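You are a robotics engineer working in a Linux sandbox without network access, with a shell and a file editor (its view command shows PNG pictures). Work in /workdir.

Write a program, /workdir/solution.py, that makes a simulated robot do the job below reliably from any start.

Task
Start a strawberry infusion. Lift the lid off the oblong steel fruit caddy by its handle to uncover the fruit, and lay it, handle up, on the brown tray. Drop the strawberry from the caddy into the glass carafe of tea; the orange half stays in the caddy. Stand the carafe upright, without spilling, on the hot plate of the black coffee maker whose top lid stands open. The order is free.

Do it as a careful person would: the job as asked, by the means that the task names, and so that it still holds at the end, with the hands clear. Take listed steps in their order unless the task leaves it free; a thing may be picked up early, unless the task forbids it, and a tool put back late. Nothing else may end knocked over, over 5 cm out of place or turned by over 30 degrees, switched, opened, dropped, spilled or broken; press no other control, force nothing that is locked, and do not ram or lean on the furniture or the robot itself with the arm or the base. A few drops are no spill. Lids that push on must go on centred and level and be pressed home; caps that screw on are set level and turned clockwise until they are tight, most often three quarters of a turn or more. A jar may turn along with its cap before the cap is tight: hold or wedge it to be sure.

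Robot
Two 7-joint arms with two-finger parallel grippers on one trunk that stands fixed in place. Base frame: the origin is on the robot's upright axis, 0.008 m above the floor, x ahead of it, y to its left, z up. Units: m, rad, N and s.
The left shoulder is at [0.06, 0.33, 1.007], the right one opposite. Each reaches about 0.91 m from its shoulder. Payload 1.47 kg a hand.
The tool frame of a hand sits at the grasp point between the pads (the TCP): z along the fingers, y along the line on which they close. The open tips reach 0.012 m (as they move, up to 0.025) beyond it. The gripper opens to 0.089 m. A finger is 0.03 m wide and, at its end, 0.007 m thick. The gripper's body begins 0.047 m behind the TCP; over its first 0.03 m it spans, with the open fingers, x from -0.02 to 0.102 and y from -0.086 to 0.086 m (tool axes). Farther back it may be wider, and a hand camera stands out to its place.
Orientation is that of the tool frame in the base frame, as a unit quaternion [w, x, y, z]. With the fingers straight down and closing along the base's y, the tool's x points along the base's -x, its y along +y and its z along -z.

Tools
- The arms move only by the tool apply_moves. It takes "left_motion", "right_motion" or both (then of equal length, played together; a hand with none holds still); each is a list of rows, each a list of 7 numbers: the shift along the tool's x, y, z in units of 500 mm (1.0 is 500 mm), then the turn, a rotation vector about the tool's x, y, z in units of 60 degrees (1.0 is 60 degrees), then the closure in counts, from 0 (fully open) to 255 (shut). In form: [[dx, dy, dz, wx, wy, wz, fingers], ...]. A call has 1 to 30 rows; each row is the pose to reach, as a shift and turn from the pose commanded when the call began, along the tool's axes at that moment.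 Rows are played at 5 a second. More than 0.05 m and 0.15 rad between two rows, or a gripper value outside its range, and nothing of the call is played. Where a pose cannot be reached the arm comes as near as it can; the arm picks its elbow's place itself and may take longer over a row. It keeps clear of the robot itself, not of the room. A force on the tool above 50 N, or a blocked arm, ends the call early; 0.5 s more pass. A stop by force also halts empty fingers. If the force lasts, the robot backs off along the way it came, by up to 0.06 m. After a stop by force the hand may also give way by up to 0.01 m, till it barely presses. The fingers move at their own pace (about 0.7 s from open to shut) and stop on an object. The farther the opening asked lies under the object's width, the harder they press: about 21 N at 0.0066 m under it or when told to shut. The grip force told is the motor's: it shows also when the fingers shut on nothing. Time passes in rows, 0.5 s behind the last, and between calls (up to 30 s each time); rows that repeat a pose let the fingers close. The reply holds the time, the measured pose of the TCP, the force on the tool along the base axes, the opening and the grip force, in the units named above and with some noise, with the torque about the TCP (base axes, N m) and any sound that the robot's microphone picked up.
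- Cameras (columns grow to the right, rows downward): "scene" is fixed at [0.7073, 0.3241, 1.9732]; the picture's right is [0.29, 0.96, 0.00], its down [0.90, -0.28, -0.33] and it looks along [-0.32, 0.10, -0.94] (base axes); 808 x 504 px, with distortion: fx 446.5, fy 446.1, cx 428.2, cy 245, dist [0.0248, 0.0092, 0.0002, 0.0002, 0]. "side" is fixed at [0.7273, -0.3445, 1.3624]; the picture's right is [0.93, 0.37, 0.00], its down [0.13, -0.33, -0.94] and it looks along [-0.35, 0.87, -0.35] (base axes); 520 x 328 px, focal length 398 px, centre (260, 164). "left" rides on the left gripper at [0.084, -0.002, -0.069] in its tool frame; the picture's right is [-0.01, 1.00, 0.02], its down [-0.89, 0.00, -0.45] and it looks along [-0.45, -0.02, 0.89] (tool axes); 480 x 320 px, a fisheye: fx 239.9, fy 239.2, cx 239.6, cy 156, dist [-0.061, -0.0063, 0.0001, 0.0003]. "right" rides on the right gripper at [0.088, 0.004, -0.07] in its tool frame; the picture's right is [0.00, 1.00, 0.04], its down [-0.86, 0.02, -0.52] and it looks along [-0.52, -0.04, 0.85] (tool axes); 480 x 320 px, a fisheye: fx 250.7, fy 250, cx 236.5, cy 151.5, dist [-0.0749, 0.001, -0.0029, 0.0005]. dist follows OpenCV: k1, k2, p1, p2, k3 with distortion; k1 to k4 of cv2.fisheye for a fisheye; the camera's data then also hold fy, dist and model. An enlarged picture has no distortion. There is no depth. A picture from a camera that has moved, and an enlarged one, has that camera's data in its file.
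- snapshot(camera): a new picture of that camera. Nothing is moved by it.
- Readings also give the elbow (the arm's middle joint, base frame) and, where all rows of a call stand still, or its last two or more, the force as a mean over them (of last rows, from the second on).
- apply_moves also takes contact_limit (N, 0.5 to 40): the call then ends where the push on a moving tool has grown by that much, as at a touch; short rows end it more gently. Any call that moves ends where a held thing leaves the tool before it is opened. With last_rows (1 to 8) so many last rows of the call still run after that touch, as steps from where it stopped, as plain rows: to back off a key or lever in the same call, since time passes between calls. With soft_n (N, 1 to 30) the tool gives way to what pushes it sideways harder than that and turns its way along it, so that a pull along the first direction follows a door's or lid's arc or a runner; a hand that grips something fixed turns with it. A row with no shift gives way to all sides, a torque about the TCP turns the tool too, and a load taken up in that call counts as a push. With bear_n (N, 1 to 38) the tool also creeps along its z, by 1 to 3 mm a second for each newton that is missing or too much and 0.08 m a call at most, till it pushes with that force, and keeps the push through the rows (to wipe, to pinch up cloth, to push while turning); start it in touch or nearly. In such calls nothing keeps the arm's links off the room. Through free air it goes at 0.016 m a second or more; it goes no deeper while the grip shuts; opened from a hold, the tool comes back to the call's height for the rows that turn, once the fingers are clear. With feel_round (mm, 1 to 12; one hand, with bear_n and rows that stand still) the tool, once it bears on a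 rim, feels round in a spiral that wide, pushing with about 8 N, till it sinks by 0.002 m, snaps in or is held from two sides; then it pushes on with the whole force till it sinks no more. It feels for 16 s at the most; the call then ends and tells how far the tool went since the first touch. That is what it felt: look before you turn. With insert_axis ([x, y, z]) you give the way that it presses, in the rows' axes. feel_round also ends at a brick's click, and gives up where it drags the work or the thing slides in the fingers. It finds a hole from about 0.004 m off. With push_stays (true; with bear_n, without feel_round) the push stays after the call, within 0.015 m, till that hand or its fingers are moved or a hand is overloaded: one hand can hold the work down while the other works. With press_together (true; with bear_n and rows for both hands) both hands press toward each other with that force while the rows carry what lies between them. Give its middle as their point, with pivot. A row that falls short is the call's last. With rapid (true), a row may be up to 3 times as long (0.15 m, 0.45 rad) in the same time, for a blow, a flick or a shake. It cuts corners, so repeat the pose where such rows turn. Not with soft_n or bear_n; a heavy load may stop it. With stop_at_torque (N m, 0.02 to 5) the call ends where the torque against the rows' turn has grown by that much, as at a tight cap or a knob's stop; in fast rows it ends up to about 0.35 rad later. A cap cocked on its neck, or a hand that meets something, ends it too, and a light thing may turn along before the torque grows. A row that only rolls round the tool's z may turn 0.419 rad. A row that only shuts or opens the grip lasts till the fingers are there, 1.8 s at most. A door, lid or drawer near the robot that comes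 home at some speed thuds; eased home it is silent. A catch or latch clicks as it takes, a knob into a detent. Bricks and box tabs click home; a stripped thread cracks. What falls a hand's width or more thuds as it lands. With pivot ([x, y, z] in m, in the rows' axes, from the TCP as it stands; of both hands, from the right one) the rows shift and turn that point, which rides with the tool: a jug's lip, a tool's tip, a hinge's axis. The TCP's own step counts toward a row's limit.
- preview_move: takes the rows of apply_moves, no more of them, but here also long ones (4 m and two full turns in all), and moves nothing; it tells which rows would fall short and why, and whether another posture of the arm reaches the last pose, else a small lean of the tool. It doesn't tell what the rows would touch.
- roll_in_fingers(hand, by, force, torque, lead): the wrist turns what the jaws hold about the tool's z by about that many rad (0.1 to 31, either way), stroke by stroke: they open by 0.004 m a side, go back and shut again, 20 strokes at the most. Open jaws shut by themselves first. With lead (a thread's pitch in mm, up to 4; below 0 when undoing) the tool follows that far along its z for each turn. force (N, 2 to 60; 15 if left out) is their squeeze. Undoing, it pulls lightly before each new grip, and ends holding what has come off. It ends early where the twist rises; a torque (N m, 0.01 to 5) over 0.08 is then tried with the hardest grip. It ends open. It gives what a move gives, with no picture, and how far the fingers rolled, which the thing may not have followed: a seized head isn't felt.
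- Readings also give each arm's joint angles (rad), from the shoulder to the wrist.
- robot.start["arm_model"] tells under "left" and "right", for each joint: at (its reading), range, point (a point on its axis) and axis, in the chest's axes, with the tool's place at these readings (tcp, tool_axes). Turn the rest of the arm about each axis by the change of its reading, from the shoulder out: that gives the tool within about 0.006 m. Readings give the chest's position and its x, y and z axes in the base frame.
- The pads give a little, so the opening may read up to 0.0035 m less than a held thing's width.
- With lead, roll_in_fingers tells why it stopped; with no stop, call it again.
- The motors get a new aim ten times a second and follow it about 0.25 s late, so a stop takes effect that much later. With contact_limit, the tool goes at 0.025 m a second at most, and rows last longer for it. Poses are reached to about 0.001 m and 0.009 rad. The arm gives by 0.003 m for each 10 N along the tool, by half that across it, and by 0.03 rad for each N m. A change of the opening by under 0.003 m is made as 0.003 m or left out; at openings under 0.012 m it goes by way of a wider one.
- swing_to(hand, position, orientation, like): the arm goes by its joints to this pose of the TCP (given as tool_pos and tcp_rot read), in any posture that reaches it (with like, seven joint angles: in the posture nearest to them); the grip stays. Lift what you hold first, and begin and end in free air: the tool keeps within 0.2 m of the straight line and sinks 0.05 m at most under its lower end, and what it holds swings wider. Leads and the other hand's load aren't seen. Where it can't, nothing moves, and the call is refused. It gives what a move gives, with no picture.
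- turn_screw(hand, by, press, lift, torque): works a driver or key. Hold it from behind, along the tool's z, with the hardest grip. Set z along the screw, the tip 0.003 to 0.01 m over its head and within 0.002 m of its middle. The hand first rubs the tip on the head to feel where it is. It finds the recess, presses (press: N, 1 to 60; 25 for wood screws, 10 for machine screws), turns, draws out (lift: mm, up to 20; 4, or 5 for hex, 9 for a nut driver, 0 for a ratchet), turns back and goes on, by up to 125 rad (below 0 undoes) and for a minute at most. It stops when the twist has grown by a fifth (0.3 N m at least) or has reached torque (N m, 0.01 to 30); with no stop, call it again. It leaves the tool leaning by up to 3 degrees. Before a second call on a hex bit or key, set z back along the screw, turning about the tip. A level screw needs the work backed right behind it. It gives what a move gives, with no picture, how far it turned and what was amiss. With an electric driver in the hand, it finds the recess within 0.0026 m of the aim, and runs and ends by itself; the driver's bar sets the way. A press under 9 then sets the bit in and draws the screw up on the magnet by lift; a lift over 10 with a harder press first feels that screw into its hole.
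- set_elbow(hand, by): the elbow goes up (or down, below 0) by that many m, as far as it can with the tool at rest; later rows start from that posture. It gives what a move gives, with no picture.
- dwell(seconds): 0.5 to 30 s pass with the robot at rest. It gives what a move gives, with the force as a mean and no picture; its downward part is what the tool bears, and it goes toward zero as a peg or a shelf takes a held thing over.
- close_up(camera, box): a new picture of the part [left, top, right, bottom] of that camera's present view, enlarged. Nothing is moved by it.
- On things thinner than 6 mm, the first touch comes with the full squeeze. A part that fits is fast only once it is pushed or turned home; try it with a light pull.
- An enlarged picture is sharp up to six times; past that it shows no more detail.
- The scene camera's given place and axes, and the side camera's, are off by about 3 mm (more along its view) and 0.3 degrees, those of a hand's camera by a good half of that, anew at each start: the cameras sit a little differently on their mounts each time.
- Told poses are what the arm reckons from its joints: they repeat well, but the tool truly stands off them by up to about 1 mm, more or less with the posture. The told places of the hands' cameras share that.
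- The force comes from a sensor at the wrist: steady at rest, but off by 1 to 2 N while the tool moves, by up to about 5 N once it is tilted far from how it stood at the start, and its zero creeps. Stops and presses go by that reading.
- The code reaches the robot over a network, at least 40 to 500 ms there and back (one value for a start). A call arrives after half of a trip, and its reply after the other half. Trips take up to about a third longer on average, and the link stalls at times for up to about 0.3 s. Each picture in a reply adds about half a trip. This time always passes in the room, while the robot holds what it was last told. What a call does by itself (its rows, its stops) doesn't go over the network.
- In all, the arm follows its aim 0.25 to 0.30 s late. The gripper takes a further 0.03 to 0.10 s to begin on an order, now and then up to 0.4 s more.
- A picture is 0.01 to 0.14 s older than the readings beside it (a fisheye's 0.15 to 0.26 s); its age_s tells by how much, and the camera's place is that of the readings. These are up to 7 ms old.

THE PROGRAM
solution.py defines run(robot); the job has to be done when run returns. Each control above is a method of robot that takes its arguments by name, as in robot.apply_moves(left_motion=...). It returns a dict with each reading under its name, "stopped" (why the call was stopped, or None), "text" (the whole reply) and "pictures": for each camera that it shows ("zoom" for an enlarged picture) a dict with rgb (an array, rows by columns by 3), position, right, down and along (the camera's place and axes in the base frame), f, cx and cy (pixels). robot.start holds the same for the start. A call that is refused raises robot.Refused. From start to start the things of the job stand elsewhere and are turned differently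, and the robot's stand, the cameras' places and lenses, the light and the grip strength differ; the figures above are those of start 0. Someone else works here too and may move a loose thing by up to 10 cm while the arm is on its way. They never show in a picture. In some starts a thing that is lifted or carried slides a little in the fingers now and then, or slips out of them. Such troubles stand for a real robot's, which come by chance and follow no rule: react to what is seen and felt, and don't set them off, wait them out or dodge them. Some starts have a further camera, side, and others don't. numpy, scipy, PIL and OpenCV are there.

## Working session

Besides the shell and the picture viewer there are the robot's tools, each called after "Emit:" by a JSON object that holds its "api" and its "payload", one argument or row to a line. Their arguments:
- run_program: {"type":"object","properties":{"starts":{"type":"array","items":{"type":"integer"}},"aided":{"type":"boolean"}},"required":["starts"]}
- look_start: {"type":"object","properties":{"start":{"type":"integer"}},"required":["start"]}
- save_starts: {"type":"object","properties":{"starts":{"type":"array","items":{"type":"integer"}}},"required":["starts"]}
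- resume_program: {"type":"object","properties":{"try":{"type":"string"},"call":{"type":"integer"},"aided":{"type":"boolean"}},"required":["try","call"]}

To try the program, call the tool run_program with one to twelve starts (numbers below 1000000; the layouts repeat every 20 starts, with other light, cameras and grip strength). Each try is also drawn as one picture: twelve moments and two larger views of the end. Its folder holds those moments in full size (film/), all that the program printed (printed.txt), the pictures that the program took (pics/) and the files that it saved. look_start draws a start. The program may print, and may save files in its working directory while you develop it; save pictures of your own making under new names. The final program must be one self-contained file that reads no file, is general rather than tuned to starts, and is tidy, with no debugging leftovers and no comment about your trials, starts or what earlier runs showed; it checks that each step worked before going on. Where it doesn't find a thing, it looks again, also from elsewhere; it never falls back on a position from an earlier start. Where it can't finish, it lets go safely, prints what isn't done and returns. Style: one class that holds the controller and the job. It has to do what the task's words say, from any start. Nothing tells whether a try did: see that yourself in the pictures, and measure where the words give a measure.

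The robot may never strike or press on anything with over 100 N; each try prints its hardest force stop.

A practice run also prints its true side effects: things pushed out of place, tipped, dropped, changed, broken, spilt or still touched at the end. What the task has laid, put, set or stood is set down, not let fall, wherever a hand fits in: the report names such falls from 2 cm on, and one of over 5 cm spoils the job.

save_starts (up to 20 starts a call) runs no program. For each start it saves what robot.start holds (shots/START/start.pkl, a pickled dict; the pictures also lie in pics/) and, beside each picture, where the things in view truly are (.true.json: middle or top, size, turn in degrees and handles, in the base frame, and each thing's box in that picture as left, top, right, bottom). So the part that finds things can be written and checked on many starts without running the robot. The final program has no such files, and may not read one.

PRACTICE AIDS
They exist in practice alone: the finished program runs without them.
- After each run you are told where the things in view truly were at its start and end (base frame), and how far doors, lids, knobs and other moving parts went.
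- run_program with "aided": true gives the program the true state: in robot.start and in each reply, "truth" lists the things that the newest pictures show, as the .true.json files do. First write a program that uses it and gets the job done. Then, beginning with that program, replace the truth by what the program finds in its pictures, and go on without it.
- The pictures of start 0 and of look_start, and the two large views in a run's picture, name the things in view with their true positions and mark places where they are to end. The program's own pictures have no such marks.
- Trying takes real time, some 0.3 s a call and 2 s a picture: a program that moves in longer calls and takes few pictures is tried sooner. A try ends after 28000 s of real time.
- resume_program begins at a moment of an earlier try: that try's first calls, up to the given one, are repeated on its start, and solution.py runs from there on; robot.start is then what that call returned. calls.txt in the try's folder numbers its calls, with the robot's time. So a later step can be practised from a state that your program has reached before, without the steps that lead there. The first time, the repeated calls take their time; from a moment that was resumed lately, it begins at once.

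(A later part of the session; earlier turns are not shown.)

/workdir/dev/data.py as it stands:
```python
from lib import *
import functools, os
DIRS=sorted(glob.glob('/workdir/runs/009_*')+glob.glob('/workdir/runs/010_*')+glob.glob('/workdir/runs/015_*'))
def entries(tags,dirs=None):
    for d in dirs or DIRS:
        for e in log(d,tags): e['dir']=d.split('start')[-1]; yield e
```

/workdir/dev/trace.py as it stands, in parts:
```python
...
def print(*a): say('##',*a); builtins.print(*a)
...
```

```bash
cd /workdir; tail -12 runs/032_start36/calls.txt | cut -c1-400; cat dev/trace.py; ls runs/032_start36/film runs/032_start36/pics | tail -40
```

```text
76 111.4 s apply_moves
77 114.2 s apply_moves
78 118.2 s apply_moves
79 119.4 s dwell
80 122.7 s apply_moves
81 123.9 s dwell
82 124.9 s apply_moves
83 126.8 s apply_moves
84 129.3 s apply_moves
85 132.5 s swing_to
86 132.6 s snapshot
87 136.8 s swing_to

import pickle, time, builtins
np.set_printoptions(precision=3,suppress=True,linewidth=200)
LINES=[]
def say(*a): LINES.append(' '.join(map(str,a)))
def print(*a): say('##',*a); builtins.print(*a)
NAMES={'maker':'front coffee maker hot plate','lid':'pan lid','tray':'serving tray','carafe':'coffee carafe','caddy':'food pan','orange':'orange half','strawberry':'strawberry'}
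class Dev(Infusion):
    def __init__(s,robot):
        s.T={}; s.log=[]; s.upd(robot.start); super().__init__(robot)
    def true(s,kind):
        kind={'handle':'carafe'}.get(kind,kind); t=s.T.get(NAMES.get(kind))
        if not t: return None
        a=t['yaw']*DEG
        if kind=='maker': return np.r_[np.array(t['top'])-0.034*UP,a+np.pi/2,0]
        p=np.array(t['centre']); p[2]=t['foot_top_z'][0]
        if kind=='carafe': a+=np.pi; p-=0.023*s.heading(a)
        if kind=='tray': a-=np.pi/2
        return np.r_[p,a,t['tilt']*DEG]
    def upd(s,r):
        for t in r.get('truth') or []:
            o=s.T.get(t['name'])
            if o and 'centre' in t and np.linalg.norm(np.subtract(t['centre'],o['centre']))>0.005 and not (s.load and s.load.kind in t['name']) and not (t['name']=='strawberry' and 'strawberry' in s.handled):
                say('## MOVED',s.readings['time_s'],t['name'],(1000*np.subtract(t['centre'],o['centre'])).round(),t['yaw']-o['yaw'],'hands',[round(float(np.linalg.norm(s.pose(h)[0]-o['centre'])),2) for h in s.HANDS])
            s.T[t['name']]=t
    def call(s,control,**kw):
        try: r=super().call(control,**kw)
        except s.robot.Refused as e: say('## REFUSED',control,e); raise
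        s.upd(r); h=kw.get('hand') or ('left' if 'left_motion' in kw else 'right')
        if control in('swing_to','apply_moves'):
            say('  .%.1f'%r['time_s'],control[:5],h[0],len(kw.get(h+'_motion',[])),s.pose(h)[0],'F',r[h+'_contact_force'],'gap',s.gap(h),r[h+'_gripper_force'],'q',s.joints(h).round(2),('dq %.2f'%np.abs(s.joints(h)-kw['like']).max()) if 'like' in kw else '')
        if r['stopped']: say('  STOP',r['stopped'][:75])
        for k in r:
            if 'reach' in k or 'sound' in k or 'hear' in k: say('  NOTE',k,r[k])
        return r
    def rec(s,tag,views,**kw):
        s.log.append(dict(tag=tag,views=[{k:(cv2.imencode('.png',x)[1] if k=='rgb' else x) for k,x in v.items() if k in ('rgb','position','right','down','along','f','fy','cx','cy','dist','model')} for v in views],T=dict(s.T),poses={h:s.pose(h) for h in s.HANDS},opening=dict(s.opening),places={k:v.copy() for k,v in s.places.items()},fixtures=s.fixtures,counter=s.counter,joints={h:s.joints(h) for h in s.HANDS},**kw))
    def judged(s,kind,views,r,args):
        how='scene' if views[0]['position'][2]>1.8 else 'near' if views[0].get('model')=='fisheye' else 'close'
        t=s.true(kind); e=None
        if t is not None:
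            a=s.heading(t[3]); x=1000*(r[0][:3]-t[:3]); e=np.r_[x@a,x@np.cross(UP,a),x[2],s.wrap(r[0][3]-t[3],np.pi*(1 if kind in('lid','tray','caddy') else 2))/DEG].round(1)
        say('fit',kind,how,r[0],'score %.2f'%r[1],'err',e); s.rec(kind+' '+how,views,place=r[0].copy(),score=r[1],err=e,args=args); return r
    def fit(s,kind,views,*a): return s.judged(kind,views,super().fit(kind,views,*a),a)
    def fit_strawberry(s,views,*a): return s.judged('strawberry',views,super().fit_strawberry(views,*a),a)
    def strawberry_in_tea(s,v): r=super().strawberry_in_tea(v); say('tea %.2f'%r); return r
    def state(s,tag):
        l=s.load; t=s.true(l.kind); p,R=s.pose(l.hand)
        say(tag,l.kind,'gap',s.gap(l.hand),'grip',s.grip_force(l.hand),*(['tcp',(1000*(p-t[:3])@s.turn(UP,t[3])).round(1),'tilt',round(t[4]/DEG),'z',round(1000*(t[2]-s.true('maker')[2])),'off',(1000*s.to_local(s.true('maker'),t[:3])[:2]).round()] if t is not None else []))
    def pinch(s,h): s.state('pinch'); super().pinch(h)
    def weight(s): r=super().weight(); s.state('sag %.1f'%r); return r
    def carry(s,*a,**k):
        s.state('carry from'); super().carry(*a,**k)
    def set_down(s): s.state('set_down'); super().set_down()
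    def release(s): s.state('release'); super().release()
    def feel_to(s,*a): r=super().feel_to(*a); say('feel %.4f'%r); return r
    def cheapest(s,cost,what): say('plan',what,'%.2f'%np.min(cost),np.argmin(cost)); return super().cheapest(cost,what)
    def plan_docking(s,h,starts,turns):
        r=super().plan_docking(h,starts,turns)
        if len(starts)==1: say('plan dock',r[0].min().round(2),r[0].argmin())
        return r
def run(robot):
    d=Dev(robot)
    try: d.run()
    except Exception:
        import traceback; print('CRASH',traceback.format_exc())
    finally: pickle.dump(d.log,open('log.pkl','wb')); say('cpu',time.process_time()); open('trace.txt','w').write('\n'.join(LINES)+'\n')
008_zoom.json
008_zoom.png
012_zoom.json
012_zoom.png
014_zoom.json
014_zoom.png
017_zoom.json
017_zoom.png
020_zoom.json
020_zoom.png
023_zoom.json
023_zoom.png
026_zoom.json
026_zoom.png
029_zoom.json
029_zoom.png
032_zoom.json
032_zoom.png
034_scene.json
034_scene.png
037_zoom.json
037_zoom.png
041_zoom.json
041_zoom.png
047_left.json
047_left.png
063_scene.json
063_scene.png
068_zoom.json
068_zoom.png
071_zoom.json
071_zoom.png
075_zoom.json
075_zoom.png
078_zoom.json
078_zoom.png
086_left.json
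086_left.png
105_scene.json
105_scene.png
```

View /workdir/runs/032_start36/film.png

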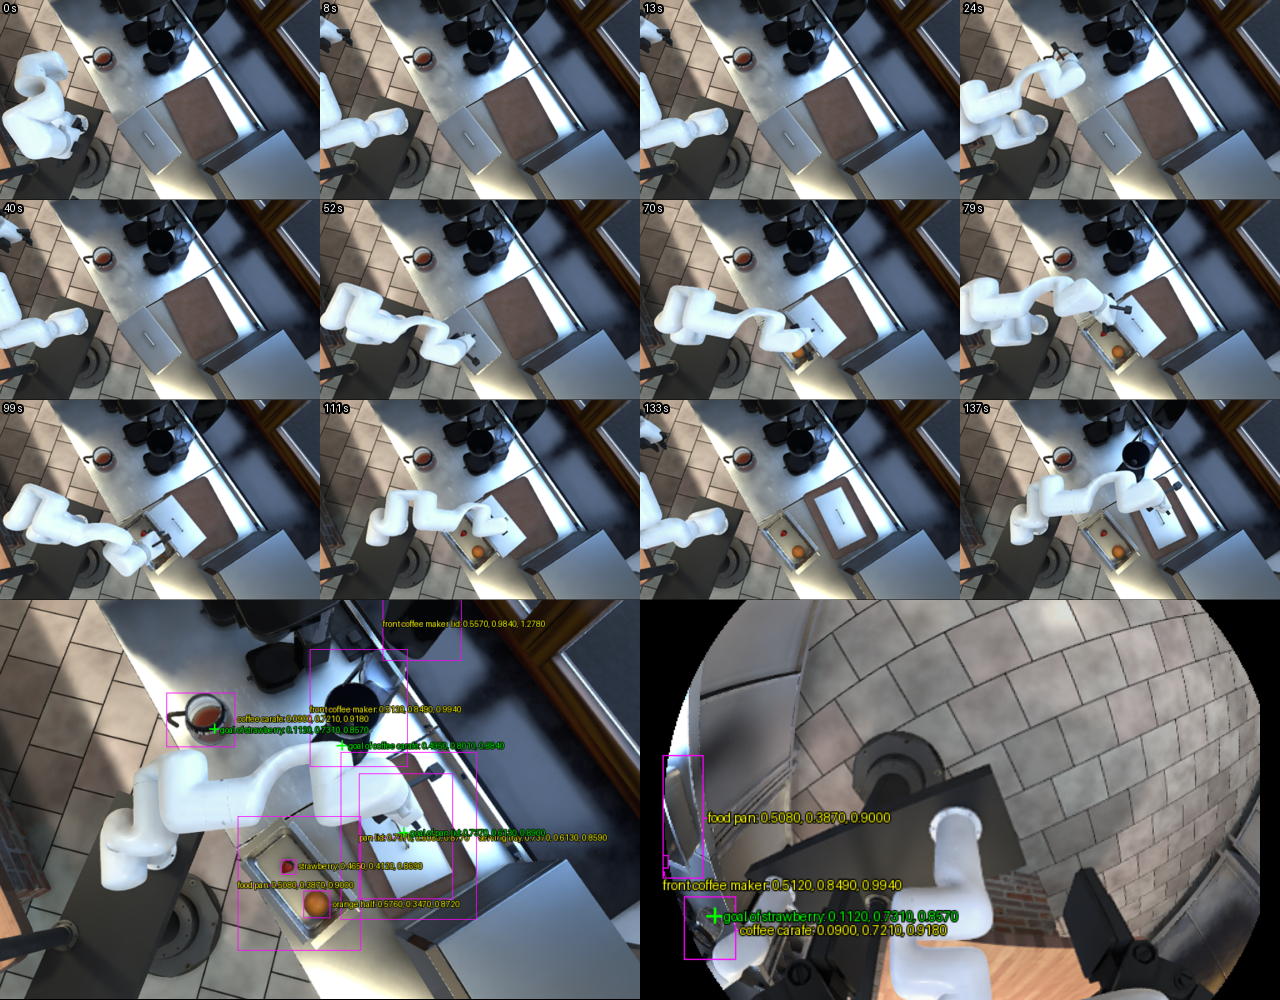

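```bash
cd /workdir; cat src/4_see.py src/5c_find.py
```

```text
    # ------------------------------------------------------------------ cameras

    def in_tool_frame(self, hand, view):
        """A hand's present view, with the camera's place and axes told in the tool frame."""
        pos, rot = self.pose(hand)
        axes = {key: view[key] @ rot for key in ("right", "down", "along")}
        return {**view, **axes, "position": (view["position"] - pos) @ rot}

    @staticmethod
    def project(view, points):
        """Pixel columns and rows at which points show in a view."""
        offset = points - view["position"]
        x, y, depth = (offset @ view[key] for key in ("right", "down", "along"))
        k = view.get("dist")
        if view.get("model") == "fisheye":
            radius = np.hypot(x, y) + 1e-12
            angle = np.arctan2(radius, depth)
            scale = angle * np.polyval([k[3], k[2], k[1], k[0], 1], angle ** 2) / radius
        else:
            scale = 1 / np.maximum(depth, 1e-3)
            if k is not None:
                scale = scale * np.polyval([k[4], k[1], k[0], 1], (x * x + y * y) * scale ** 2)
        return np.stack([view["cx"] - 0.5 + view["f"] * x * scale,
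                         view["cy"] - 0.5 + view.get("fy", view["f"]) * y * scale], -1)

    def picture(self, camera, middle=None, radius=0.0):
        """A new picture; with `middle`, an enlarged one of the ball of `radius` round it."""
        view, shift = self.cameras[camera], self.camera_shifts[camera]
        if camera in self.HANDS:
            self.call("dwell", seconds=0.5)
            pos, rot = self.pose(camera)
            view, shift = self.mounts[camera], rot @ shift
            middle = None if middle is None else (middle - pos) @ rot
        box = np.zeros(4, int)
        if middle is not None:
            centre = self.project(view, middle)
            reach = radius / np.linalg.norm(middle - view["position"])
            if view.get("model") == "fisheye":
                reach = np.arctan(reach * 2 ** 0.5) / 2 ** 0.5
            reach *= view["f"]
            size = view["rgb"].shape[1::-1]
            box = np.clip([centre - reach, centre + reach], 0, size).astype(int).ravel()
        if min(box[2:] - box[:2]) > 20:
            view = self.call("close_up", camera=camera, box=box.tolist())["pictures"]["zoom"]
        else:
            view = self.call("snapshot", camera=camera)["pictures"][camera]
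        return {**view, "position": view["position"] + shift}

    def calibrate(self, hand):
        """Refine where a hand's camera sits by where its open fingers show."""
        view = self.picture(hand, self.pose(hand)[0], 0.085)
        seen = self.in_tool_frame(hand, view)
        seen["position"] -= self.camera_shifts[hand]
        self.finger_views[hand].append(seen)
        place, score = self.fit("fingers", self.finger_views[hand], np.zeros(5), 0, 5 * DEG, (0.005, 0, 0))
        if score > 0.3 and np.linalg.norm(place[:3]) < 0.008:
            self.camera_shifts[hand] = -place[:3]

    def plan_look(self, hand, middle, distance, pitches, toward):
        """Costs and pairs of poses from which a hand's camera sees a point from two sides."""
        mount = self.mounts[hand]
        sight = self.unit(mount["along"] - 0.17 * mount["down"])
        across = self.unit(np.cross(sight, X))
        to_tool = np.array([np.cross(across, sight), across, sight])
        pitch, aside, roll, far = self.choices(np.array(pitches) * DEG, (0, -25 * DEG, 25 * DEG),
                                               np.arange(-180, 180, 30) * DEG, (1, 1.25))
        frames = (self.aim(toward + aside, pitch, toward + aside)[:, None]
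                  @ self.turn(X + 0.4 * Y, [-15 * DEG, 15 * DEG]) @ self.turn(UP, roll)[:, None])
        rot = frames @ to_tool
        pos = middle - distance * far[:, None, None] * frames[..., 2] - rot @ mount["position"]
        cost = self.effort(hand, pos, rot, self.OPEN, 0.035) + 0.15 * self.random.random(len(pos))
        cost += 2 * np.abs(pitch - pitch[0]) + 0.5 * np.abs(aside) + 2 * far + 0.05 * np.abs(roll)
        return cost, pos, rot

    def look(self, middle, radius, distance, pitches, toward=None):
        """Two pictures of a spot, taken from different sides by the nearest hand that can."""
        for hand in self.nearest_hands(middle):
            cost, pos, rot = self.plan_look(hand, middle, distance, pitches,
                                            self.bearing(hand, middle) if toward is None else toward)
            if np.isfinite(cost).any():
                break
        best = self.cheapest(cost, "to look closely")
        views = []
        for pose in zip(pos[best], rot[best]):
            self.go_to(hand, *pose, self.OPEN)
            if len(self.finger_views[hand]) < 4:
                self.calibrate(hand)
            views.append(self.picture(hand, middle, radius))
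        return views

    # ------------------------------------------------------------------ finding things

    def recognise(self, kind, views, guess, reach, swivel=np.pi):
        """The best place and score of a thing, over all the ways in which it may rest."""
        if kind == "strawberry":
            return self.fit_strawberry(views, np.r_[guess[:2], self.counter + self.CADDY_FLOOR], reach)
        if kind in ("lid", "caddy", "tray"):
            swivel = min(swivel, np.pi / 2)
        stereo, fits = len(views) > 1, []
        for height, tilt in self.RESTS.get(kind, [(0, 0)])[:None if kind in self.handled else 1]:
            loose = (0.015 if tilt else 0.008 * stereo,
                     0.15 if tilt else 0.04 * (stereo and kind == "lid" and kind in self.handled),
                     0.05 * (kind == "tray"))
            resting = np.r_[guess[:2], self.counter + height, guess[3], tilt]
            fits.append(self.fit(kind, views, resting, reach, swivel, loose))
        return max(fits, key=lambda fit: fit[1])

    def overviews(self):
        """Pictures of the whole counter: by the scene camera, then by the hands from three sides."""
        for hand in self.HANDS:
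            self.rest(hand)
        yield [self.picture("scene")]
        sideways = self.heading(self.bearing(self.nearest_hands(self.middle)[0], self.middle) + 90 * DEG)
        for aside in (0, 0.25, -0.25):
            yield self.look(self.middle + aside * sideways, 0.6, 0.5, (35, 45, 55))

    def sightings(self, kind):
        """Rough places of a thing, from one overview after the other."""
        for views in self.overviews():
            place, score = self.recognise(kind, views, np.r_[self.middle, 0, 0], 0.65)
            if score > self.SCORES[kind][0]:
                yield place
        raise RuntimeError(f"the {kind} is nowhere to be seen")

    def locate(self, kind):
        """Measure a thing's place from close by, looking first where it last was; give the views."""
        known = [self.places[kind]] if kind in self.places else []
        for guess in itertools.chain(known, self.sightings(kind)):
            for _ in range(3):
                maker = guess if kind == "maker" else self.places["maker"]
                at_maker = self.apart(guess, maker) < 0.13
                height, *optics = self.LOOKS["plate" if at_maker and kind == "carafe" else kind]
                views = self.look(guess[:3] + height * UP, *optics, maker[3] if at_maker else None)
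                place, score = self.recognise(kind, views, guess, 0.14, np.pi / (6 if kind == "maker" else 1))
                if score < self.SCORES[kind][1]:
                    break
                self.places[kind] = place
                if self.apart(place, guess) < 0.05:
                    return views
                guess = place

    def still_there(self, hand, kind, tolerance):
        """Make sure by a hand's camera that a thing has not been moved since it was measured.

        A doubt that a new measurement has not borne out is not raised again.
        """
        place, views = self.places[kind], [self.picture(hand)]
        if kind == "strawberry":
            seen, _ = self.recognise(kind, views, place, 0.13)
        elif kind == "carafe" and abs(self.pose(hand)[1][2, 2]) < 0.5:
            seen, _ = self.fit("handle", views, place, 0.05, 0)
        else:
            seen, _ = self.fit(kind, views, place, 0.11, 40 * DEG)
        doubted = self.doubted.pop(kind, None)
        if self.apart(seen, place) > tolerance and (doubted is None or self.apart(doubted, place) > 0.005):
            self.doubted[kind] = place
            raise RuntimeError(f"the {kind} seems to have been moved")

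    def locate_carafe(self):
        """Measure the carafe's place, and with it the counter's height; give the views."""
        views = self.locate("carafe")
        carafe = self.places["carafe"]
        raised = self.PLATE_HEIGHT * (self.apart(carafe, self.places["maker"]) < 0.09)
        self.counter = (self.counter + carafe[2] - raised) / 2
        carafe[2] = self.counter + raised
        return views

    def sight_tray(self):
        """Find the tray, with its x pointing to the back of the counter."""
        tray, back = next(self.sightings("tray")), self.places["maker"][3]
        tray[3] = back + self.wrap(tray[3] - back, np.pi)
        self.places["tray"] = tray
        return tray

    def assume_caddy(self):
        """Take the caddy to be under its lid as long as that has not been lifted."""
        if "lid" not in self.handled:
            self.places["caddy"] = self.places["lid"] - (0, 0, self.CADDY_HEIGHT, 0, 0)

    def survey(self):
        """Find the things of the job, the counter's height and what the arms must keep clear of."""
        for kind in ("maker", "carafe", "lid"):
            self.places[kind] = next(self.sightings(kind))
        self.assume_caddy()
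        tray, maker = self.sight_tray(), self.places["maker"]
        far_end = np.sign(self.to_local(maker, tray[:3])[1])
        self.fixtures = [("out of view", self.beside(tray, 0.08, 0.47 * far_end))]
        scene = [self.picture("scene", maker[:3], 0.45)]
        for side in (-0.24, 0.24):
            place, score = self.fit("shut maker", scene, self.beside(maker, 0, side), 0.07, 10 * DEG)
            if score > 0.33 and self.apart(place, maker) > 0.16:
                self.fixtures.append(("shut maker", place))
        self.locate("carafe")
        self.locate("maker")
        maker = self.places["maker"]
        self.counter = maker[2]
        seen, _ = self.fit("maker", scene, maker, 0.015, 5 * DEG)
        if self.apart(seen, maker) < 0.025:
            self.camera_shifts["scene"] += maker[:3] - seen[:3]
        return True
```

```bash
cd /workdir; cat src/6_job.py; cat dev/tail.py
```

```text
    # ------------------------------------------------------------------ holding things

    def riding(self, places, grip, grip_rot):
        """Ways of a tool that comes in, holds a thing at each of its places, and draws back."""
        turns = self.axes(places)
        pos, rot = places[..., :3] + (turns @ grip[..., None])[..., 0], turns @ grip_rot
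        back = pos - self.APPROACH * rot[..., 2]
        return (np.concatenate([back[:, :1], pos, back[:, -1:]], 1),
                np.concatenate([rot[:, :1], rot, rot[:, -1:]], 1))

    def begin_hold(self, hand, kind, gaps, lift_out=0.0):
        """Note how the thing between the open fingers lies in them, and how to let it go again."""
        tare = self.steady_force(hand)
        (pos, rot), place = self.pose(hand), self.places[kind]
        self.load = SimpleNamespace(
            hand=hand, kind=kind, gaps=gaps, tare=tare, foot=(place[:3] - pos) @ rot,
            facing=self.heading(place[3]) @ rot, opening=self.opening[hand], lift_out=lift_out,
            trail=[], height=pos[2])

    def take_handle(self, hand, kind, way, opening, gaps):
        """Grip a handle at the second pose of a way; `gaps` are the bounds of its thickness."""
        self.go_to(hand, *way[0], opening)
        if not self.in_reach(hand, way[1:-1]):
            raise RuntimeError(f"the way of the {kind} is out of reach")
        self.still_there(hand, kind, 0.02)
        if self.feel_to(hand, *way[1]) > 0.004:
            self.move(hand, way[:1], speed=0.05)
            raise RuntimeError(f"the fingers met something on their way to the {kind}")
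        self.begin_hold(hand, kind, gaps)
        self.set_fingers(hand, 0)
        if not self.holding():
            raise RuntimeError(f"the fingers missed the {kind}")

    def holding(self):
        """Tell whether the load is between the fingers; a grip that has gone slack is tightened first."""
        hand, (least, most) = self.load.hand, self.load.gaps
        if self.grip_force(hand) < 2 and least < self.opening[hand] < most:
            self.set_fingers(hand, self.opening[hand] - 0.0032)
        return least < self.gap(hand) < most and self.grip_force(hand) > 1.5

    def carry(self, way, slack=0.0, **how):
        """Take the load along a way, to within `slack` of its end, and note the way back."""
        hand, kind = self.load.hand, self.load.kind
        self.handled.add(kind)
        for _ in range(3):
            way = [self.pose(hand), *way]
            arrived = self.move(hand, way[1:], **how)
            slid = "held thing" in (self.readings["stopped"] or "")
            corners = np.array([pos for pos, _ in way])
            spans = np.linalg.norm(corners - self.pose(hand)[0], axis=1)
            detours = spans[:-1] + spans[1:] - np.linalg.norm(np.diff(corners, axis=0), axis=1)
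            passed = len(way) - 1 if arrived else detours.argmin() + 1
            self.load.trail += way[:passed]
            if not self.holding():
                raise RuntimeError(f"the {kind} slipped out of the fingers")
            if arrived or spans[-1] < slack:
                return
            if not slid:
                break
            way = way[passed:]
        raise RuntimeError(f"something is in the way of the {kind}")

    def may_rest(self, height):
        """Note that the load can be set down straight below, with the tool at this height."""
        self.load.trail, self.load.height = [], height

    def weight(self):
        """How much of the load the hand bears."""
        return (self.load.tare - self.steady_force(self.load.hand))[2]

    def load_place(self):
        """Where the load is, if it lies in the fingers as it was taken."""
        pos, rot = self.pose(self.load.hand)
        facing = rot @ self.load.facing
        return np.r_[pos + rot @ self.load.foot, np.arctan2(facing[1], facing[0]), 0]

    def set_down(self):
        """Take the load back to where it can rest, and lower it until it is borne."""
        load = self.load
        self.move(load.hand, load.trail[::-1], speed=0.05)
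        pos, rot = self.pose(load.hand)
        lowest = np.r_[pos[:2], load.height - (0 if load.kind == "strawberry" else 0.012)]
        weight = abs(self.weight())
        for _ in range(4):
            arrived = self.move(load.hand, [(lowest, rot)], speed=0.01, contact_limit=2.5 + min(weight, 6))
            weight = self.weight()
            if arrived or weight < 1:
                break

    def release(self):
        """Open the fingers, take them away, and note where the load was left."""
        load, place = self.load, self.load_place()
        place[2] = min(place[2], self.counter + max(self.RESTS.get(load.kind, [(0, 0)]))[0])
        self.load, self.places[load.kind] = None, place
        pos, rot = self.pose(load.hand)
        self.set_fingers(load.hand, load.opening)
        back = pos - (0.03 if load.lift_out else self.APPROACH) * rot[:, 2]
        self.move(load.hand, [(back, rot), (back + load.lift_out * UP, rot)], speed=0.06)

    def let_go(self):
        """Leave whatever is held standing safely."""
        if self.load and self.holding():
            self.set_down()
        if self.load:
            self.release()

    # ------------------------------------------------------------------ the lid

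    def lid_track(self, short):
        """Places of the lid, low over all that is in its way, to `short` of the tray's middle."""
        lid, tray = self.places["lid"], self.places["tray"]
        x, y, _ = self.to_local(tray, lid[:3])
        track = np.array([self.beside(tray, *spot) for spot in
                          [(x, y), (x, y / 2), *((along, 0) for along in np.linspace(x, -short, 12))]])
        track[:, 3] = lid[3] + self.wrap(tray[3] - lid[3], np.pi) * np.minimum(np.arange(14) / 2, 1)
        sheet = self.choices(np.linspace(-1, 1, 9), np.linspace(-1, 1, 16), [0]).T * np.r_[self.LID_HALF, 0]
        lifts = np.arange(0.03, 0.2, 0.005)
        free = self.clearance(self.to_world(track, sheet) + lifts[:, None, None, None] * UP,
                              ("lid",)).min(2) > 0.019
        need = np.pad(np.where(free.any(0), lifts[free.argmax(0)], self.CADDY_HEIGHT + 0.02), 1)
        track[:, 2] = self.counter + np.max([need[:-2], need[1:-1], need[2:]], 0)
        track[:3, 2] = np.maximum(track[:3, 2], lid[2] + 0.02)
        ends = np.tile(track[-1], (2, 1))
        ends[:, 2] = self.counter + self.TRAY_FLOOR + np.array([0.02, 0])
        return np.vstack([lid, lid + (0, 0, 0.015, 0, 0), track, ends])

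    def plan_lid(self, hand):
        """Costs and ways from the lid's handle to the tray; the hand leans to reach farther."""
        tracks = np.array([self.lid_track(short) for short in (0, 0.01, 0.02, 0.03, 0.04)])
        which, lean, side = self.choices(range(5), np.arange(-42, 43, 3) * DEG, (-90 * DEG, 90 * DEG))
        grip_rot = self.aim(side, lean)
        depth = np.minimum(0.019, (0.024 - 0.02 * np.abs(np.sin(lean))) / np.cos(lean))
        grip = self.LID_BAR * UP - (self.finger_reach(0.02) - depth)[:, None] * grip_rot[..., 2]
        pos, rot = self.riding(tracks[which.astype(int)], grip[:, None], grip_rot[:, None])
        cost = self.effort(hand, pos, rot, 0.026, 0.005, ("lid", "tray", "counter"))
        return cost + 0.15 * which + 0.5 * lean ** 2, pos, rot

    def lay_lid(self):
        """Tell whether the lid lies on the tray; where it doesn't, take it there."""
        tray = self.sight_tray()
        self.locate("lid")
        self.assume_caddy()
        corners = self.choices((-1, 1), (-1, 1), [0]).T * np.r_[self.LID_HALF, 0]
        corners = self.to_local(tray, self.to_world(self.places["lid"], corners))
        if (np.abs(corners) < np.r_[self.TRAY_HALF - 0.005, 0.025]).all():
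            return True
        for hand in self.nearest_hands(tray):
            cost, pos, rot = self.plan_lid(hand)
            if np.isfinite(cost).any():
                break
        best = self.cheapest(cost, "to take the lid to the tray")
        way = list(zip(pos[best], rot[best]))
        self.take_handle(hand, "lid", way, 0.026, (0.003, 0.012))
        self.carry(way[2:6], speed=0.07)
        self.carry(way[6:-2], speed=0.1)
        self.may_rest(way[-2][0][2])
        self.let_go()
        return False

    # ------------------------------------------------------------------ the carafe

    def carafe_room(self, places, ignore=()):
        """How far the carafe would be from other things at each of the places."""
        ring = self.heading(np.arange(0, 360, 30) * DEG)
        shell = np.vstack([.065 * ring + .045 * UP, .058 * ring + .085 * UP, .05 * ring + .134 * UP,
                           [(.105, 0, .04), (.115, 0, .08), (.10, 0, .125)]])
        return self.clearance(self.to_world(places, shell), ("carafe", "counter", *ignore)).min(-1)

    def plan_carrying(self, hand, tracks, grip, grip_rot):
        """Costs and ways of carrying the carafe along tracks of places, each in its own grip."""
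        pos, rot = self.riding(tracks, grip[:, None], grip_rot[:, None])
        cost = self.effort(hand, pos, rot, 0.03, 0.006, ("carafe",))
        room = self.carafe_room(tracks, ("maker",))
        cost[room.min(1) < np.minimum(room[:, 0] - 0.004, 0.015)] = np.inf
        return cost, pos, rot

    def docking_track(self, start, yaw):
        """Places of the carafe up to the maker, over its base and, lower again, under its filter."""
        maker = self.places["maker"]

        def station(distance, height):
            return np.r_[self.beside(maker, -distance, 0)[:2], self.counter + height, yaw, 0]

        low, high = self.PLATE_HEIGHT + 0.005, self.PLATE_HEIGHT + 0.017
        end = station(0, self.PLATE_HEIGHT)
        if self.apart(start, maker) < 0.09:
            return [start, *np.linspace(start + (0, 0, 0.004, 0, 0), station(0, low), 8), end]
        entry = np.clip(self.apart(start, maker), 0.175, 0.19)
        return [start, *np.linspace(start + (0, 0, self.LIFT, 0, 0), station(entry, self.LIFT), 4),
                station(entry, high), station(0.092, high), station(0.074, low), station(0, low), end]

    def plan_docking(self, hand, starts, turns):
        """Costs, as (start, choice), and ways of taking the carafe onto the hot plate.

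        The hand comes level from either side and hooks one finger through the handle.
        """
        which, turn, side = self.choices(range(len(starts)), turns, (-90 * DEG, 90 * DEG))
        tracks = np.array([self.docking_track(start, start[3] + by)
                           for start, by in zip(starts[which.astype(int)], turn)])
        grip_rot = self.aim(0, 90 * DEG, side)
        cost, pos, rot = self.plan_carrying(hand, tracks, self.HANDLE_BAR - 0.006 * grip_rot[..., 2], grip_rot)
        return (cost + 0.2 * np.abs(turn)).reshape(len(starts), -1), pos, rot

    def plan_staging(self, hand, dropper):
        """Costs and ways of standing the carafe before the maker, ready to dock and to drop into.

        The carafe is taken from above: by its handle, or by its rim where that is out of reach.
        """
        start, maker = self.places["carafe"], self.places["maker"]
        distance, aside, yaw = self.choices((0.19, 0.23), np.array([-10, 10, 30]) * DEG,
                                            np.arange(-180, 180, 15) * DEG)
        stages = np.tile(start, (len(yaw), 1))
        stages[:, :2] = maker[:2] - distance[:, None] * self.heading(maker[3] + aside)[:, :2]
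        stages[:, 3] += self.wrap(maker[3] + np.pi + yaw - start[3])
        docking = self.plan_docking(self.nearest_hands(maker)[0], stages, [0])[0].min(1)
        unturned = np.abs(self.wrap(yaw - yaw[docking.argmin()]))
        drawback = np.minimum(docking, 2 + unturned) + 100 * np.maximum(0.04 - self.carafe_room(stages), 0)
        drawback += 40 * np.maximum(self.apart(stages, self.shoulder(dropper)) - 0.78, 0)
        which, around, side = self.choices(np.argsort(drawback)[:60], np.r_[0, 60:301:60] * DEG, (0, np.pi))
        which, by_rim = which.astype(int), around > 0
        tracks = np.linspace(start, stages[which], 6, axis=1)[:, [0, *range(6), 5]]
        tracks[:, 1:-1, 2] += self.LIFT
        grip = np.where(by_rim[:, None], 0.048 * self.heading(around) + 0.132 * UP, self.HANDLE_BAR - (0.002, 0, 0.006))
        cost, pos, rot = self.plan_carrying(hand, tracks, grip, self.aim(around + side + by_rim * 90 * DEG))
        return cost + drawback[which] + 2.5 * by_rim, pos, rot

    def move_carafe(self, hand, cost, pos, rot, what):
        """Grip and lift the carafe for the cheapest of some ways; give the rest of that way."""
        best = self.cheapest(cost, what)
        way = list(zip(pos[best], rot[best]))
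        self.take_handle(hand, "carafe", way, 0.03, (0.004, 0.018))
        self.carry(way[2:3], speed=0.025)
        self.check_carafe()
        return way[3:-1]

    def check_carafe(self):
        """Make sure that the lifted carafe hangs free in the hand, over a spot where it may rest."""
        self.may_rest(self.load.height)
        if self.pose(self.load.hand)[0][2] > self.load.height + 0.01 and self.weight() < 3.6:
            raise RuntimeError("the carafe has sunk in the fingers")

    def stage_carafe(self, hand, plan):
        """Turn and shift the carafe on the counter."""
        way = self.move_carafe(hand, *plan, "to turn the carafe")
        self.carry(way[:-1], speed=0.07, spin=0.5)
        self.may_rest(way[-1][0][2])
        self.let_go()

    def stand_carafe(self):
        """Tell whether the carafe stands on the hot plate; where it doesn't, take it a step on."""
        self.locate_carafe()
        carafe, maker = self.places["carafe"], self.places["maker"]
        if self.apart(carafe, maker) < 0.013:
            return True
        hand = self.nearest_hands(maker)[0]
        (cost,), pos, rot = self.plan_docking(hand, carafe[None], np.arange(-60, 61, 10) * DEG)
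        if cost.min() > 0.6 and self.apart(carafe, maker) > 0.09:
            staging = self.plan_staging(hand, hand)
            if staging[0].min() + 0.3 < cost.min():
                self.stage_carafe(hand, staging)
                return False
        way = self.move_carafe(hand, cost, pos, rot, "to the hot plate")
        for leg, speed in ((way[:3], 0.05), (way[3:4], 0.03)):
            self.carry(leg, speed=speed, spin=0.4)
            self.check_carafe()
        held = self.load_place()
        seen, score = self.fit("handle", [self.picture(hand)], held, 0.02, 0)
        slide = (seen - held)[:3] * (score > 0.6 and 0.009 < self.apart(seen, held) < 0.03)
        self.carry([(pos - slide, rot) for pos, rot in way[4:-1]], slack=0.04, speed=0.025, contact_limit=8)
        self.may_rest(way[-1][0][2])
        self.let_go()
        return False

    # ------------------------------------------------------------------ the strawberry

    def find_strawberry(self):
        """Look into the caddy and, if the strawberry is not there, all over the counter."""
        views = self.locate("caddy")
        caddy = self.places["caddy"]
        orange, score = self.fit_orange(views, caddy, 0.17)
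        if score > 0.5:
            self.places["orange"] = orange
        berry, score = self.recognise("strawberry", views, caddy, 0.17)
        if score > self.SCORES["strawberry"][1]:
            self.places["strawberry"] = berry
        else:
            self.locate("strawberry")

    def plan_pick(self, hand, opening):
        """The least cost and its way of getting the fingers round the strawberry from above."""
        berry = self.places["strawberry"]
        middle = berry[:3] + self.BERRY[2] * UP
        yaw, lean, toward = self.choices(np.arange(0, 360, 15) * DEG, np.array([0, 5, 10, 16, 22, 28]) * DEG,
                                         self.bearing(hand, middle) + np.arange(0, 360, 45) * DEG)
        rot = self.aim(yaw, lean, toward)
        askew, sideways = np.abs(rot[..., 1] @ self.heading(berry[3])), np.abs(rot[:, 2, 1])
        droop = 0.016 * np.abs(rot[:, 2, 0]) + (opening / 2 + 0.007) * sideways
        depth = (self.BERRY[2] - 0.003 - droop) / np.cos(lean)
        grip = middle - (self.finger_reach(0.03) - depth)[:, None] * rot[..., 2]
        near = grip - 0.03 * rot[..., 2]
        pos = np.stack([near + 0.10 * UP, near + 0.03 * UP, near, (near + grip) / 2, grip], 1)
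        cost = self.effort(hand, pos, rot[:, None], opening, 0.002, ("counter", "tray"))
        cost += 0.8 * askew ** 2 + 150 * np.maximum(0.009 - depth, 0)
        best = cost.argmin()
        return cost[best], [(point, rot[best]) for point in pos[best, ::2]]

    def plan_drop(self, hand, start, held):
        """Poses with the strawberry, `held` in the tool frame, over and in the carafe's mouth."""
        mouth = self.places["carafe"][:3] + self.RIM_HEIGHT * UP
        toward, side, lean, height = self.choices(
            self.bearing(hand, mouth) + np.arange(-90, 91, 30) * DEG, (0, np.pi),
            np.arange(0, 56, 11) * DEG, (-0.005, 0.005, 0.02))
        rot = self.aim(toward + side, lean, toward)
        low = mouth + height[:, None] * UP - rot @ held
        pos = np.stack([np.broadcast_to(start[0], low.shape), low + (0.07 - height[:, None]) * UP, low], 1)
        rot = np.stack([np.broadcast_to(start[1], rot.shape), rot, rot], 1)
        cost = self.effort(hand, pos, rot, 0.048, 0.003) + 8 * height + (0.3 + 0.15 * side) * lean
        cost[(rot[:, 0, :, 0] * rot[:, 1, :, 0]).sum(1) < -0.5] = np.inf
        best = self.cheapest(cost, "to the carafe's mouth")
        return list(zip(pos[best], rot[best]))[1:]

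    def pinch(self, hand):
        """Grip the strawberry and lift it a little; where it comes loose, grip anew and tighter.

        The fingers always close in one go: creeping up on it may bring their full squeeze.
        """
        pos, rot = self.pose(hand)
        for width in self.PINCH - np.array([0, 0.003, 0.006]):
            self.set_fingers(hand, width)
            self.move(hand, [(pos + 0.005 * UP, rot)], speed=0.01)
            if self.grip_force(hand) > 2.5:
                return
            self.move(hand, [(pos, rot)], speed=0.01)
            self.set_fingers(hand, self.load.opening)
        raise RuntimeError("the fingers missed the strawberry")

    def take_strawberry(self, hand, way, opening):
        """Grip the strawberry just over what it lies on, too gently to dent it, and lift it clear."""
        above, near, (grip, rot) = way
        self.go_to(hand, *above, opening)
        self.still_there(hand, "strawberry", 0.008)
        if self.feel_to(hand, *near) or self.feel_to(hand, grip + 0.014 * rot[:, 2], rot, 0.008) > 0.024:
            height = max(self.pose(hand)[0][2], near[0][2])
            self.move(hand, [(np.r_[near[0][:2], height], rot), above], speed=0.06)
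            raise RuntimeError("the fingers met something on their way to the strawberry")
        grip = self.pose(hand)[0] + 0.003 * UP
        self.move(hand, [(grip, rot)])
        self.begin_hold(hand, "strawberry", (0.021, 0.044), lift_out=0.08)
        self.pinch(hand)
        self.carry([near, (above[0] + 0.04 * UP, rot)], speed=0.08)

    def drop_strawberry(self):
        """Tell whether the strawberry is in the tea; where it isn't, drop it in."""
        views = self.locate_carafe()
        if "strawberry" in self.handled and max(map(self.strawberry_in_tea, views)) > 0.35:
            return True
        self.find_strawberry()
        carafe, opening = self.places["carafe"], 2 * self.BERRY[0] + 0.009
        hands = self.nearest_hands(carafe)
        costs, ways = zip(*(self.plan_pick(hand, opening) for hand in hands))
        too_far = np.array([self.apart(carafe, self.shoulder(hand)) > 0.85 for hand in hands])
        best = self.cheapest(costs + 1.5 * too_far, "to the strawberry")
        hand, way = hands[best], ways[best]
        if too_far[best]:
            self.stage_carafe(hands[0], self.plan_staging(hands[0], hand))
            return False
        held = (self.places["strawberry"][:3] + self.BERRY[2] * UP - way[-1][0]) @ way[-1][1]
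        hover, low = self.plan_drop(hand, way[0], held)
        self.take_strawberry(hand, way, opening)
        self.carry([hover], speed=0.12)
        self.still_there(hand, "carafe", 0.015)
        self.carry([low], slack=0.012, speed=0.025, contact_limit=4)
        self.load.lift_out = 0.04
        self.release()
        return False

    # ------------------------------------------------------------------ the job

    def achieve(self, step, rounds):
        """Repeat a step until it finds its work done; tell whether it did."""
        for _ in range(rounds):
            try:
                try:
                    if step():
                        return True
                finally:
                    self.let_go()
            except (RuntimeError, self.robot.Refused) as trouble:
                print(f"Trouble: {trouble}.")
        return False

    def run(self):
        steps = {"laying the lid on the tray": (self.lay_lid, 6),
                 "dropping the strawberry into the carafe": (self.drop_strawberry, 7),
                 "standing the carafe on the hot plate": (self.stand_carafe, 9)}
        surveyed = self.achieve(self.survey, 2)
        undone = [name for name, step in steps.items() if not (surveyed and self.achieve(*step))]
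        for hand in self.HANDS:
            self.rest(hand)
        print(f"Not done: {'; '.join(undone)}." if undone else "The infusion is started.")


def run(robot):
    Infusion(robot).run()
```

```bash
cd /workdir; ls -la runs/032_start36/film; cat runs/032_start36/printed.txt | head -20; cat dev/ev.py; head -c 600 runs/032_start36/calls.txt; head -30 runs/032_start36/trace.txt | cut -c1-200
```

```text
total 3644
drwxr-xr-x 2 agent agent   4096 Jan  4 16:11 .
drwxr-xr-x 4 agent agent   4096 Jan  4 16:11 ..
-rw-r--r-- 1 agent agent 312370 Jan  1  1970 00_0s.png
-rw-r--r-- 1 agent agent 309558 Jan  1  1970 01_8s.png
-rw-r--r-- 1 agent agent 309458 Jan  1  1970 02_13s.png
-rw-r--r-- 1 agent agent 300808 Jan  1  1970 03_24s.png
-rw-r--r-- 1 agent agent 309560 Jan  1  1970 04_40s.png
-rw-r--r-- 1 agent agent 301921 Jan  1  1970 05_52s.png
-rw-r--r-- 1 agent agent 305070 Jan  1  1970 06_70s.png
-rw-r--r-- 1 agent agent 306852 Jan  1  1970 07_79s.png
-rw-r--r-- 1 agent agent 308200 Jan  1  1970 08_99s.png
-rw-r--r-- 1 agent agent 304572 Jan  1  1970 09_111s.png
-rw-r--r-- 1 agent agent 310633 Jan  1  1970 10_133s.png
-rw-r--r-- 1 agent agent 320111 Jan  1  1970 11_137s.png
test drop lid 3
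Trouble: the lid slipped out of the fingers.
CRASH Traceback (most recent call last):
  File "solution.py", line 1267, in run
    try: d.run()
         ~~~~~^^
  File "solution.py", line 1199, in run
    undone = [name for name, step in steps.items() if not (surveyed and self.achieve(*step))]
                                                                        ~~~~~~~~~~~~^^^^^^^
  File "solution.py", line 1186, in achieve
    if step():
       ~~~~^^
  File "solution.py", line 943, in lay_lid
    self.locate("lid")
    ~~~~~~~~~~~^^^^^^^
  File "solution.py", line 734, in locate
    views = self.look(guess[:3] + height * UP, *optics, maker[3] if at_maker else None)
  File "solution.py", line 490, in look
    self.go_to(hand, *pose, self.OPEN)
    ~~~~~~~~~~^^^^^^^^^^^^^^^^^^^^^^^^
import os; os.environ['OMP_NUM_THREADS']='1'; os.environ['OPENBLAS_NUM_THREADS']='1'
from data import *
import time, types
cv2.setNumThreads(1)
S=types.ModuleType('S'); exec(''.join(open('/workdir/src/'+f).read() for f in sorted(os.listdir('/workdir/src')) if f.endswith('.py')),S.__dict__)
DEG=S.DEG; UP=Z
class R: start=start(0)
d=S.Infusion(R)
PER={'lid':np.pi,'tray':np.pi,'caddy':np.pi}
def err(kind,st,t):
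    a=u(np.degrees(t[3])); e=st[:3]-t[:3]
    return np.r_[1000*e@a,1000*e@np.cross(Z,a),1000*e[2],d.wrap(st[3]-t[3],PER.get(kind,2*np.pi))/DEG]
def draw(kind,v,st,gamma=0.6):
    o=d.outlines[kind]; o=o[o[:,7]>0]; Rm=d.turn(UP,st[3])@d.turn(S.Y,st[4]); im=(255*(v['rgb'][...,::-1]/255.)**gamma).astype(np.uint8).copy()
    for p in d.project(v,st[:3]+o[:,:3]@Rm.T*(1+st[5])): cv2.circle(im,tuple(int(x) for x in np.clip(p*16,-1e5,1e5)),20,(0,255,0),-1,cv2.LINE_AA,4)
    return im
def pmap(f,xs):
    import multiprocessing as mp
    with mp.Pool(os.cpu_count()) as p: return p.map(f,xs)
1 4.6 s swing_to
2 7.9 s swing_to
3 8.0 s snapshot
4 9.9 s snapshot
5 11.5 s snapshot
6 12.9 s snapshot
7 14.1 s close_up
8 16.8 s swing_to
9 17.9 s dwell
10 18.0 s close_up
11 19.3 s dwell
12 19.4 s close_up
13 21.0 s swing_to
14 22.1 s dwell
15 22.2 s close_up
16 23.5 s dwell
17 23.6 s close_up
18 26.8 s swing_to
19 27.9 s dwell
20 28.0 s close_up
21 29.3 s dwell
22 29.4 s close_up
23 32.0 s swing_to
24 33.1 s dwell
25 33.3 s close_up
26 34.7 s dwell
27 34.8 s close_up
28 39.5 s swing_to
29 39.6 s snapshot
30 43.4 s swing_to
31 44.4 s dwell
32 44.5 s close_up
33 46.2 s swing_to
34 47.3 s dwe  .4.6 swing l 0 [-0.123  0.567  1.257] F [-0.1, 0.1, 0.0] gap 0.0888 0.1 q [-2.14 -0.38 -0.06  1.55 -0.02  1.98  0.02] dq 0.09
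  .7.9 swing r 0 [ 0.339 -0.44   1.257] F [0.2, -0.1, 0.3] gap 0.0888 0.1 q [-0.36 -0.38 -0.01  1.55  0.    1.97  0.  ] dq 0.01
fit maker scene [0.4   0.837 0.86  0.708 0.   ] score 1.01 err [-3.4  2.6 10.  -0.4]
fit carafe scene [ 0.109  0.732  0.86  -2.716  0.   ] score 0.86 err [ 0.9 -1.3 10.  -0.6]
fit lid scene [0.5   0.395 0.96  1.    0.   ] score 0.83 err [-2.1  5.9 11.  -0.7]
fit tray scene [0.729 0.608 0.86  0.78  0.   ] score 0.81 err [-7.9  2.  10.  -0.3]
fit shut maker scene [0.586 0.644 0.86  0.77  0.   ] score 0.12 err None
fit shut maker scene [0.221 0.973 0.86  0.754 0.   ] score 0.60 err None
plan to look closely 2.24 8
  .16.8 swing l 0 [0.106 0.706 1.152] F [-0.3, 0.0, -0.1] gap 0.0888 0.0 q [-1.35 -0.44 -0.02  1.98 -0.13  1.44  1.15] dq 0.03
fit fingers close [ 0.001  0.     0.    -0.004  0.   ] score 0.71 err None
  .21.0 swing l 0 [0.186 0.665 1.123] F [0.2, 0.5, 0.0] gap 0.0888 0.0 q [-0.76 -0.46  0.    2.17 -0.69  1.55  1.82] dq 0.00
fit fingers close [ 0.001  0.     0.    -0.004  0.   ] score 0.65 err None
fit carafe close [ 0.111  0.731  0.851 -2.703  0.   ] score 0.95 err [-0.3  0.   1.3  0.1]
plan to look closely 2.55 6
  .26.8 swing l 0 [0.246 0.731 1.203] F [-0.1, -1.7, -0.8] gap 0.0888 0.0 q [-1.18 -0.58 -0.02  2.18  0.2   0.87  1.05] dq 0.02
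fit fingers close [ 0.001  0.     0.    -0.004  0.   ] score 0.65 err None
  .32.0 swing l 0 [0.319 0.612 1.146] F [0.0, -1.5, -0.9] gap 0.0888 0.1 q [-0.45 -0.79  0.02  2.54 -1.03  1.02  2.55] dq 0.02
fit fingers close [ 0.001  0.     0.    -0.005  0.   ] score 0.62 err None
fit maker close [0.404 0.838 0.851 0.713 0.   ] score 1.02 err [ 0.2  0.7  0.8 -0.2]
fit maker scene [0.399 0.84  0.851 0.727 0.   ] score 0.97 err [-1.1  5.6  0.8  0.7]
  .39.5 swing l 0 [-0.123  0.568  1.257] F [0.0, 0.2, -0.1] gap 0.0888 0.1 q [-2.14 -0.38 -0.05  1.55 -0.02  1.97  0.02] dq 0.09
fit tray scene [0.735 0.607 0.851 0.78  0.   ] score 0.81 err [-4.6 -3.   0.8 -0.3]
plan to look closely 2.22 14
  .43.4 swing l 0 [0.432 0.462 1.17 ] F [0.0, -0.8, 0.1] gap 0.0888 0.1 q [-0.65 -0.45 -0.02  2.04  0.58  1.4  -1.08] dq 0.03
  .46.2 swing l 0 [0.407 0.358 1.167] F [-0.1, -1.5, -0.3] gap 0.0888 0.1 q [-0.01 -0.89 -0.    2.42 -0.14  1.01 -0.39] dq 0.01
fit lid close [0.507 0.394 0.947 1.017 0.   ] score 0.80 err [ 0.3 -0.5 -1.6  0.2]
plan to take the lid to the tray 0.16 38
  .50.3 apply l 1 [0.407 0.359 1.167] F [0.2, -1.6, -0.4] gap 0.026 0.1 q [-0.01 -0.89 -0.    2.42 -0.14  1.01 -0.39] 
  .52.1 swing l 0 [0.499 0.381 1.038] F [-0.2, -0.5, -0.4] gap 0.026 0.0 q [-0.03 -0.24  0.02  2.14 -0.24  1.11 -0.48] dq 0.02
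```

```bash
cd /workdir; cp solution.py /tmp/keep_solution.py; cat > solution.py <<'EOF'
def run(robot):
    s = robot.start
    for k in s:
        if k not in ('pictures','arm_model','truth'): print(k, s[k])
EOF
```

```text
(no output)
```

Emit:
{"api": "resume_program", "payload": {
  "try": "032_start36",
  "call": 87
}}

```text
start 36: the program ran to its end; ended at 136 s after 0 calls; force stops 0; side effects: bain marie lid1 was dropped, not set down; pan lid was let fall 6 cm into its place; picture: runs/033_start36/film.png
truly, at the start (base frame, m): pan lid middle [0.506, 0.394, 0.967], turned 58.0 degrees; serving tray middle [0.736, 0.612, 0.859], turned 135.0 degrees; coffee carafe middle [0.09, 0.721, 0.918], turned 25.0 degrees; front coffee maker hot plate top [0.404, 0.837, 0.884], turned -49.0 degrees
truly, at the end (base frame, m): pan lid middle [0.644, 0.543, 0.883], turned 65.0 degrees; serving tray middle [0.735, 0.613, 0.859], turned 135.0 degrees; strawberry middle [0.465, 0.411, 0.869], turned 65.0 degrees; coffee carafe middle [0.09, 0.721, 0.918], turned 25.0 degrees; front coffee maker hot plate top [0.404, 0.837, 0.884], turned -49.0 degrees; food pan middle [0.507, 0.387, 0.9], turned 59.0 degrees; front coffee maker lid middle [0.559, 0.975, 1.276], turned to 100.0 degrees (shut 0.0, open 100.0); orange half middle [0.576, 0.346, 0.872], turned 59.0 degrees; front coffee maker middle [0.442, 0.871, 0.994], turned -49.0 degrees
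truly, parts that move: middle coffee maker lid turns from 0 (shut) to 100 (open) degrees: -0 at the start, -0 to -0 on the way, -0 at the end; middle coffee maker switch turns from 0 (shut) to 44 (open) degrees: -0 at the start, -0 to -0 on the way, -0 at the end; front coffee maker switch turns from 0 (shut) to 44 (open) degrees: -0 at the start, -0 to -0 on the way, -0 at the end; front coffee maker lid turns from 0 (shut) to 100 (open) degrees: 100 at the start, 100 to 100 on the way, 100 at the end; microwave door turns from 0 (shut) to 95 (open) degrees: 0 at the start, 0 to 0 on the way, 0 at the end
stopped None
text time_s: 136.3
left_tool_pos: [0.6706, 0.6094, 1.1595]
left_tcp_rot: [0.029, 0.873, 0.444, 0.2]
left_contact_force: [0.5, -1.1, -0.6]
left_torque: [0.14, 0.02, 0.05]
left_finger_gap: 0.026
left_gripper_force: 0.1
left_joint angles: [-0.45, 0.426, 0.009, 1.066, 0.045, 1.246, 0.492]
left_elbow: [0.2121, 0.4029, 1.252]
right_tool_pos: [0.3392, -0.4399, 1.257]
right_tcp_rot: [-0.003, 0.983, -0.184, 0.001]
right_contact_force: [-0.1, -0.5, 0.1]
right_torque: [0.07, -0.01, 0.02]
right_finger_gap: 0.0888
right_gripper_force: 0.1
right_joint angles: [-0.363, -0.384, -0.01, 1.552, 0.002, 1.972, -0.003]
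right_elbow: [0.0029, -0.3089, 1.2981]
chest position: [0.0, -0.0002, 1.0072]
chest axes: [[1.0, -0.0004, 0.0], [0.0004, 1.0, 0.0], [0.0, 0.0, 1.0]]
time_s 136.3
left_tool_pos [0.6706, 0.6094, 1.1595]
left_tcp_rot [0.029, 0.873, 0.444, 0.2]
left_contact_force [0.5, -1.1, -0.6]
left_torque [0.14, 0.02, 0.05]
left_finger_gap 0.026
left_gripper_force 0.1
left_joint angles [-0.45, 0.426, 0.009, 1.066, 0.045, 1.246, 0.492]
left_elbow [0.2121, 0.4029, 1.252]
right_tool_pos [0.3392, -0.4399, 1.257]
right_tcp_rot [-0.003, 0.983, -0.184, 0.001]
right_contact_force [-0.1, -0.5, 0.1]
right_torque [0.07, -0.01, 0.02]
right_finger_gap 0.0888
right_gripper_force 0.1
right_joint angles [-0.363, -0.384, -0.01, 1.552, 0.002, 1.972, -0.003]
right_elbow [0.0029, -0.3089, 1.2981]
chest position [0.0, -0.0002, 1.0072]
chest axes [[1.0, -0.0004, 0.0], [0.0004, 1.0, 0.0], [0.0, 0.0, 1.0]]
```

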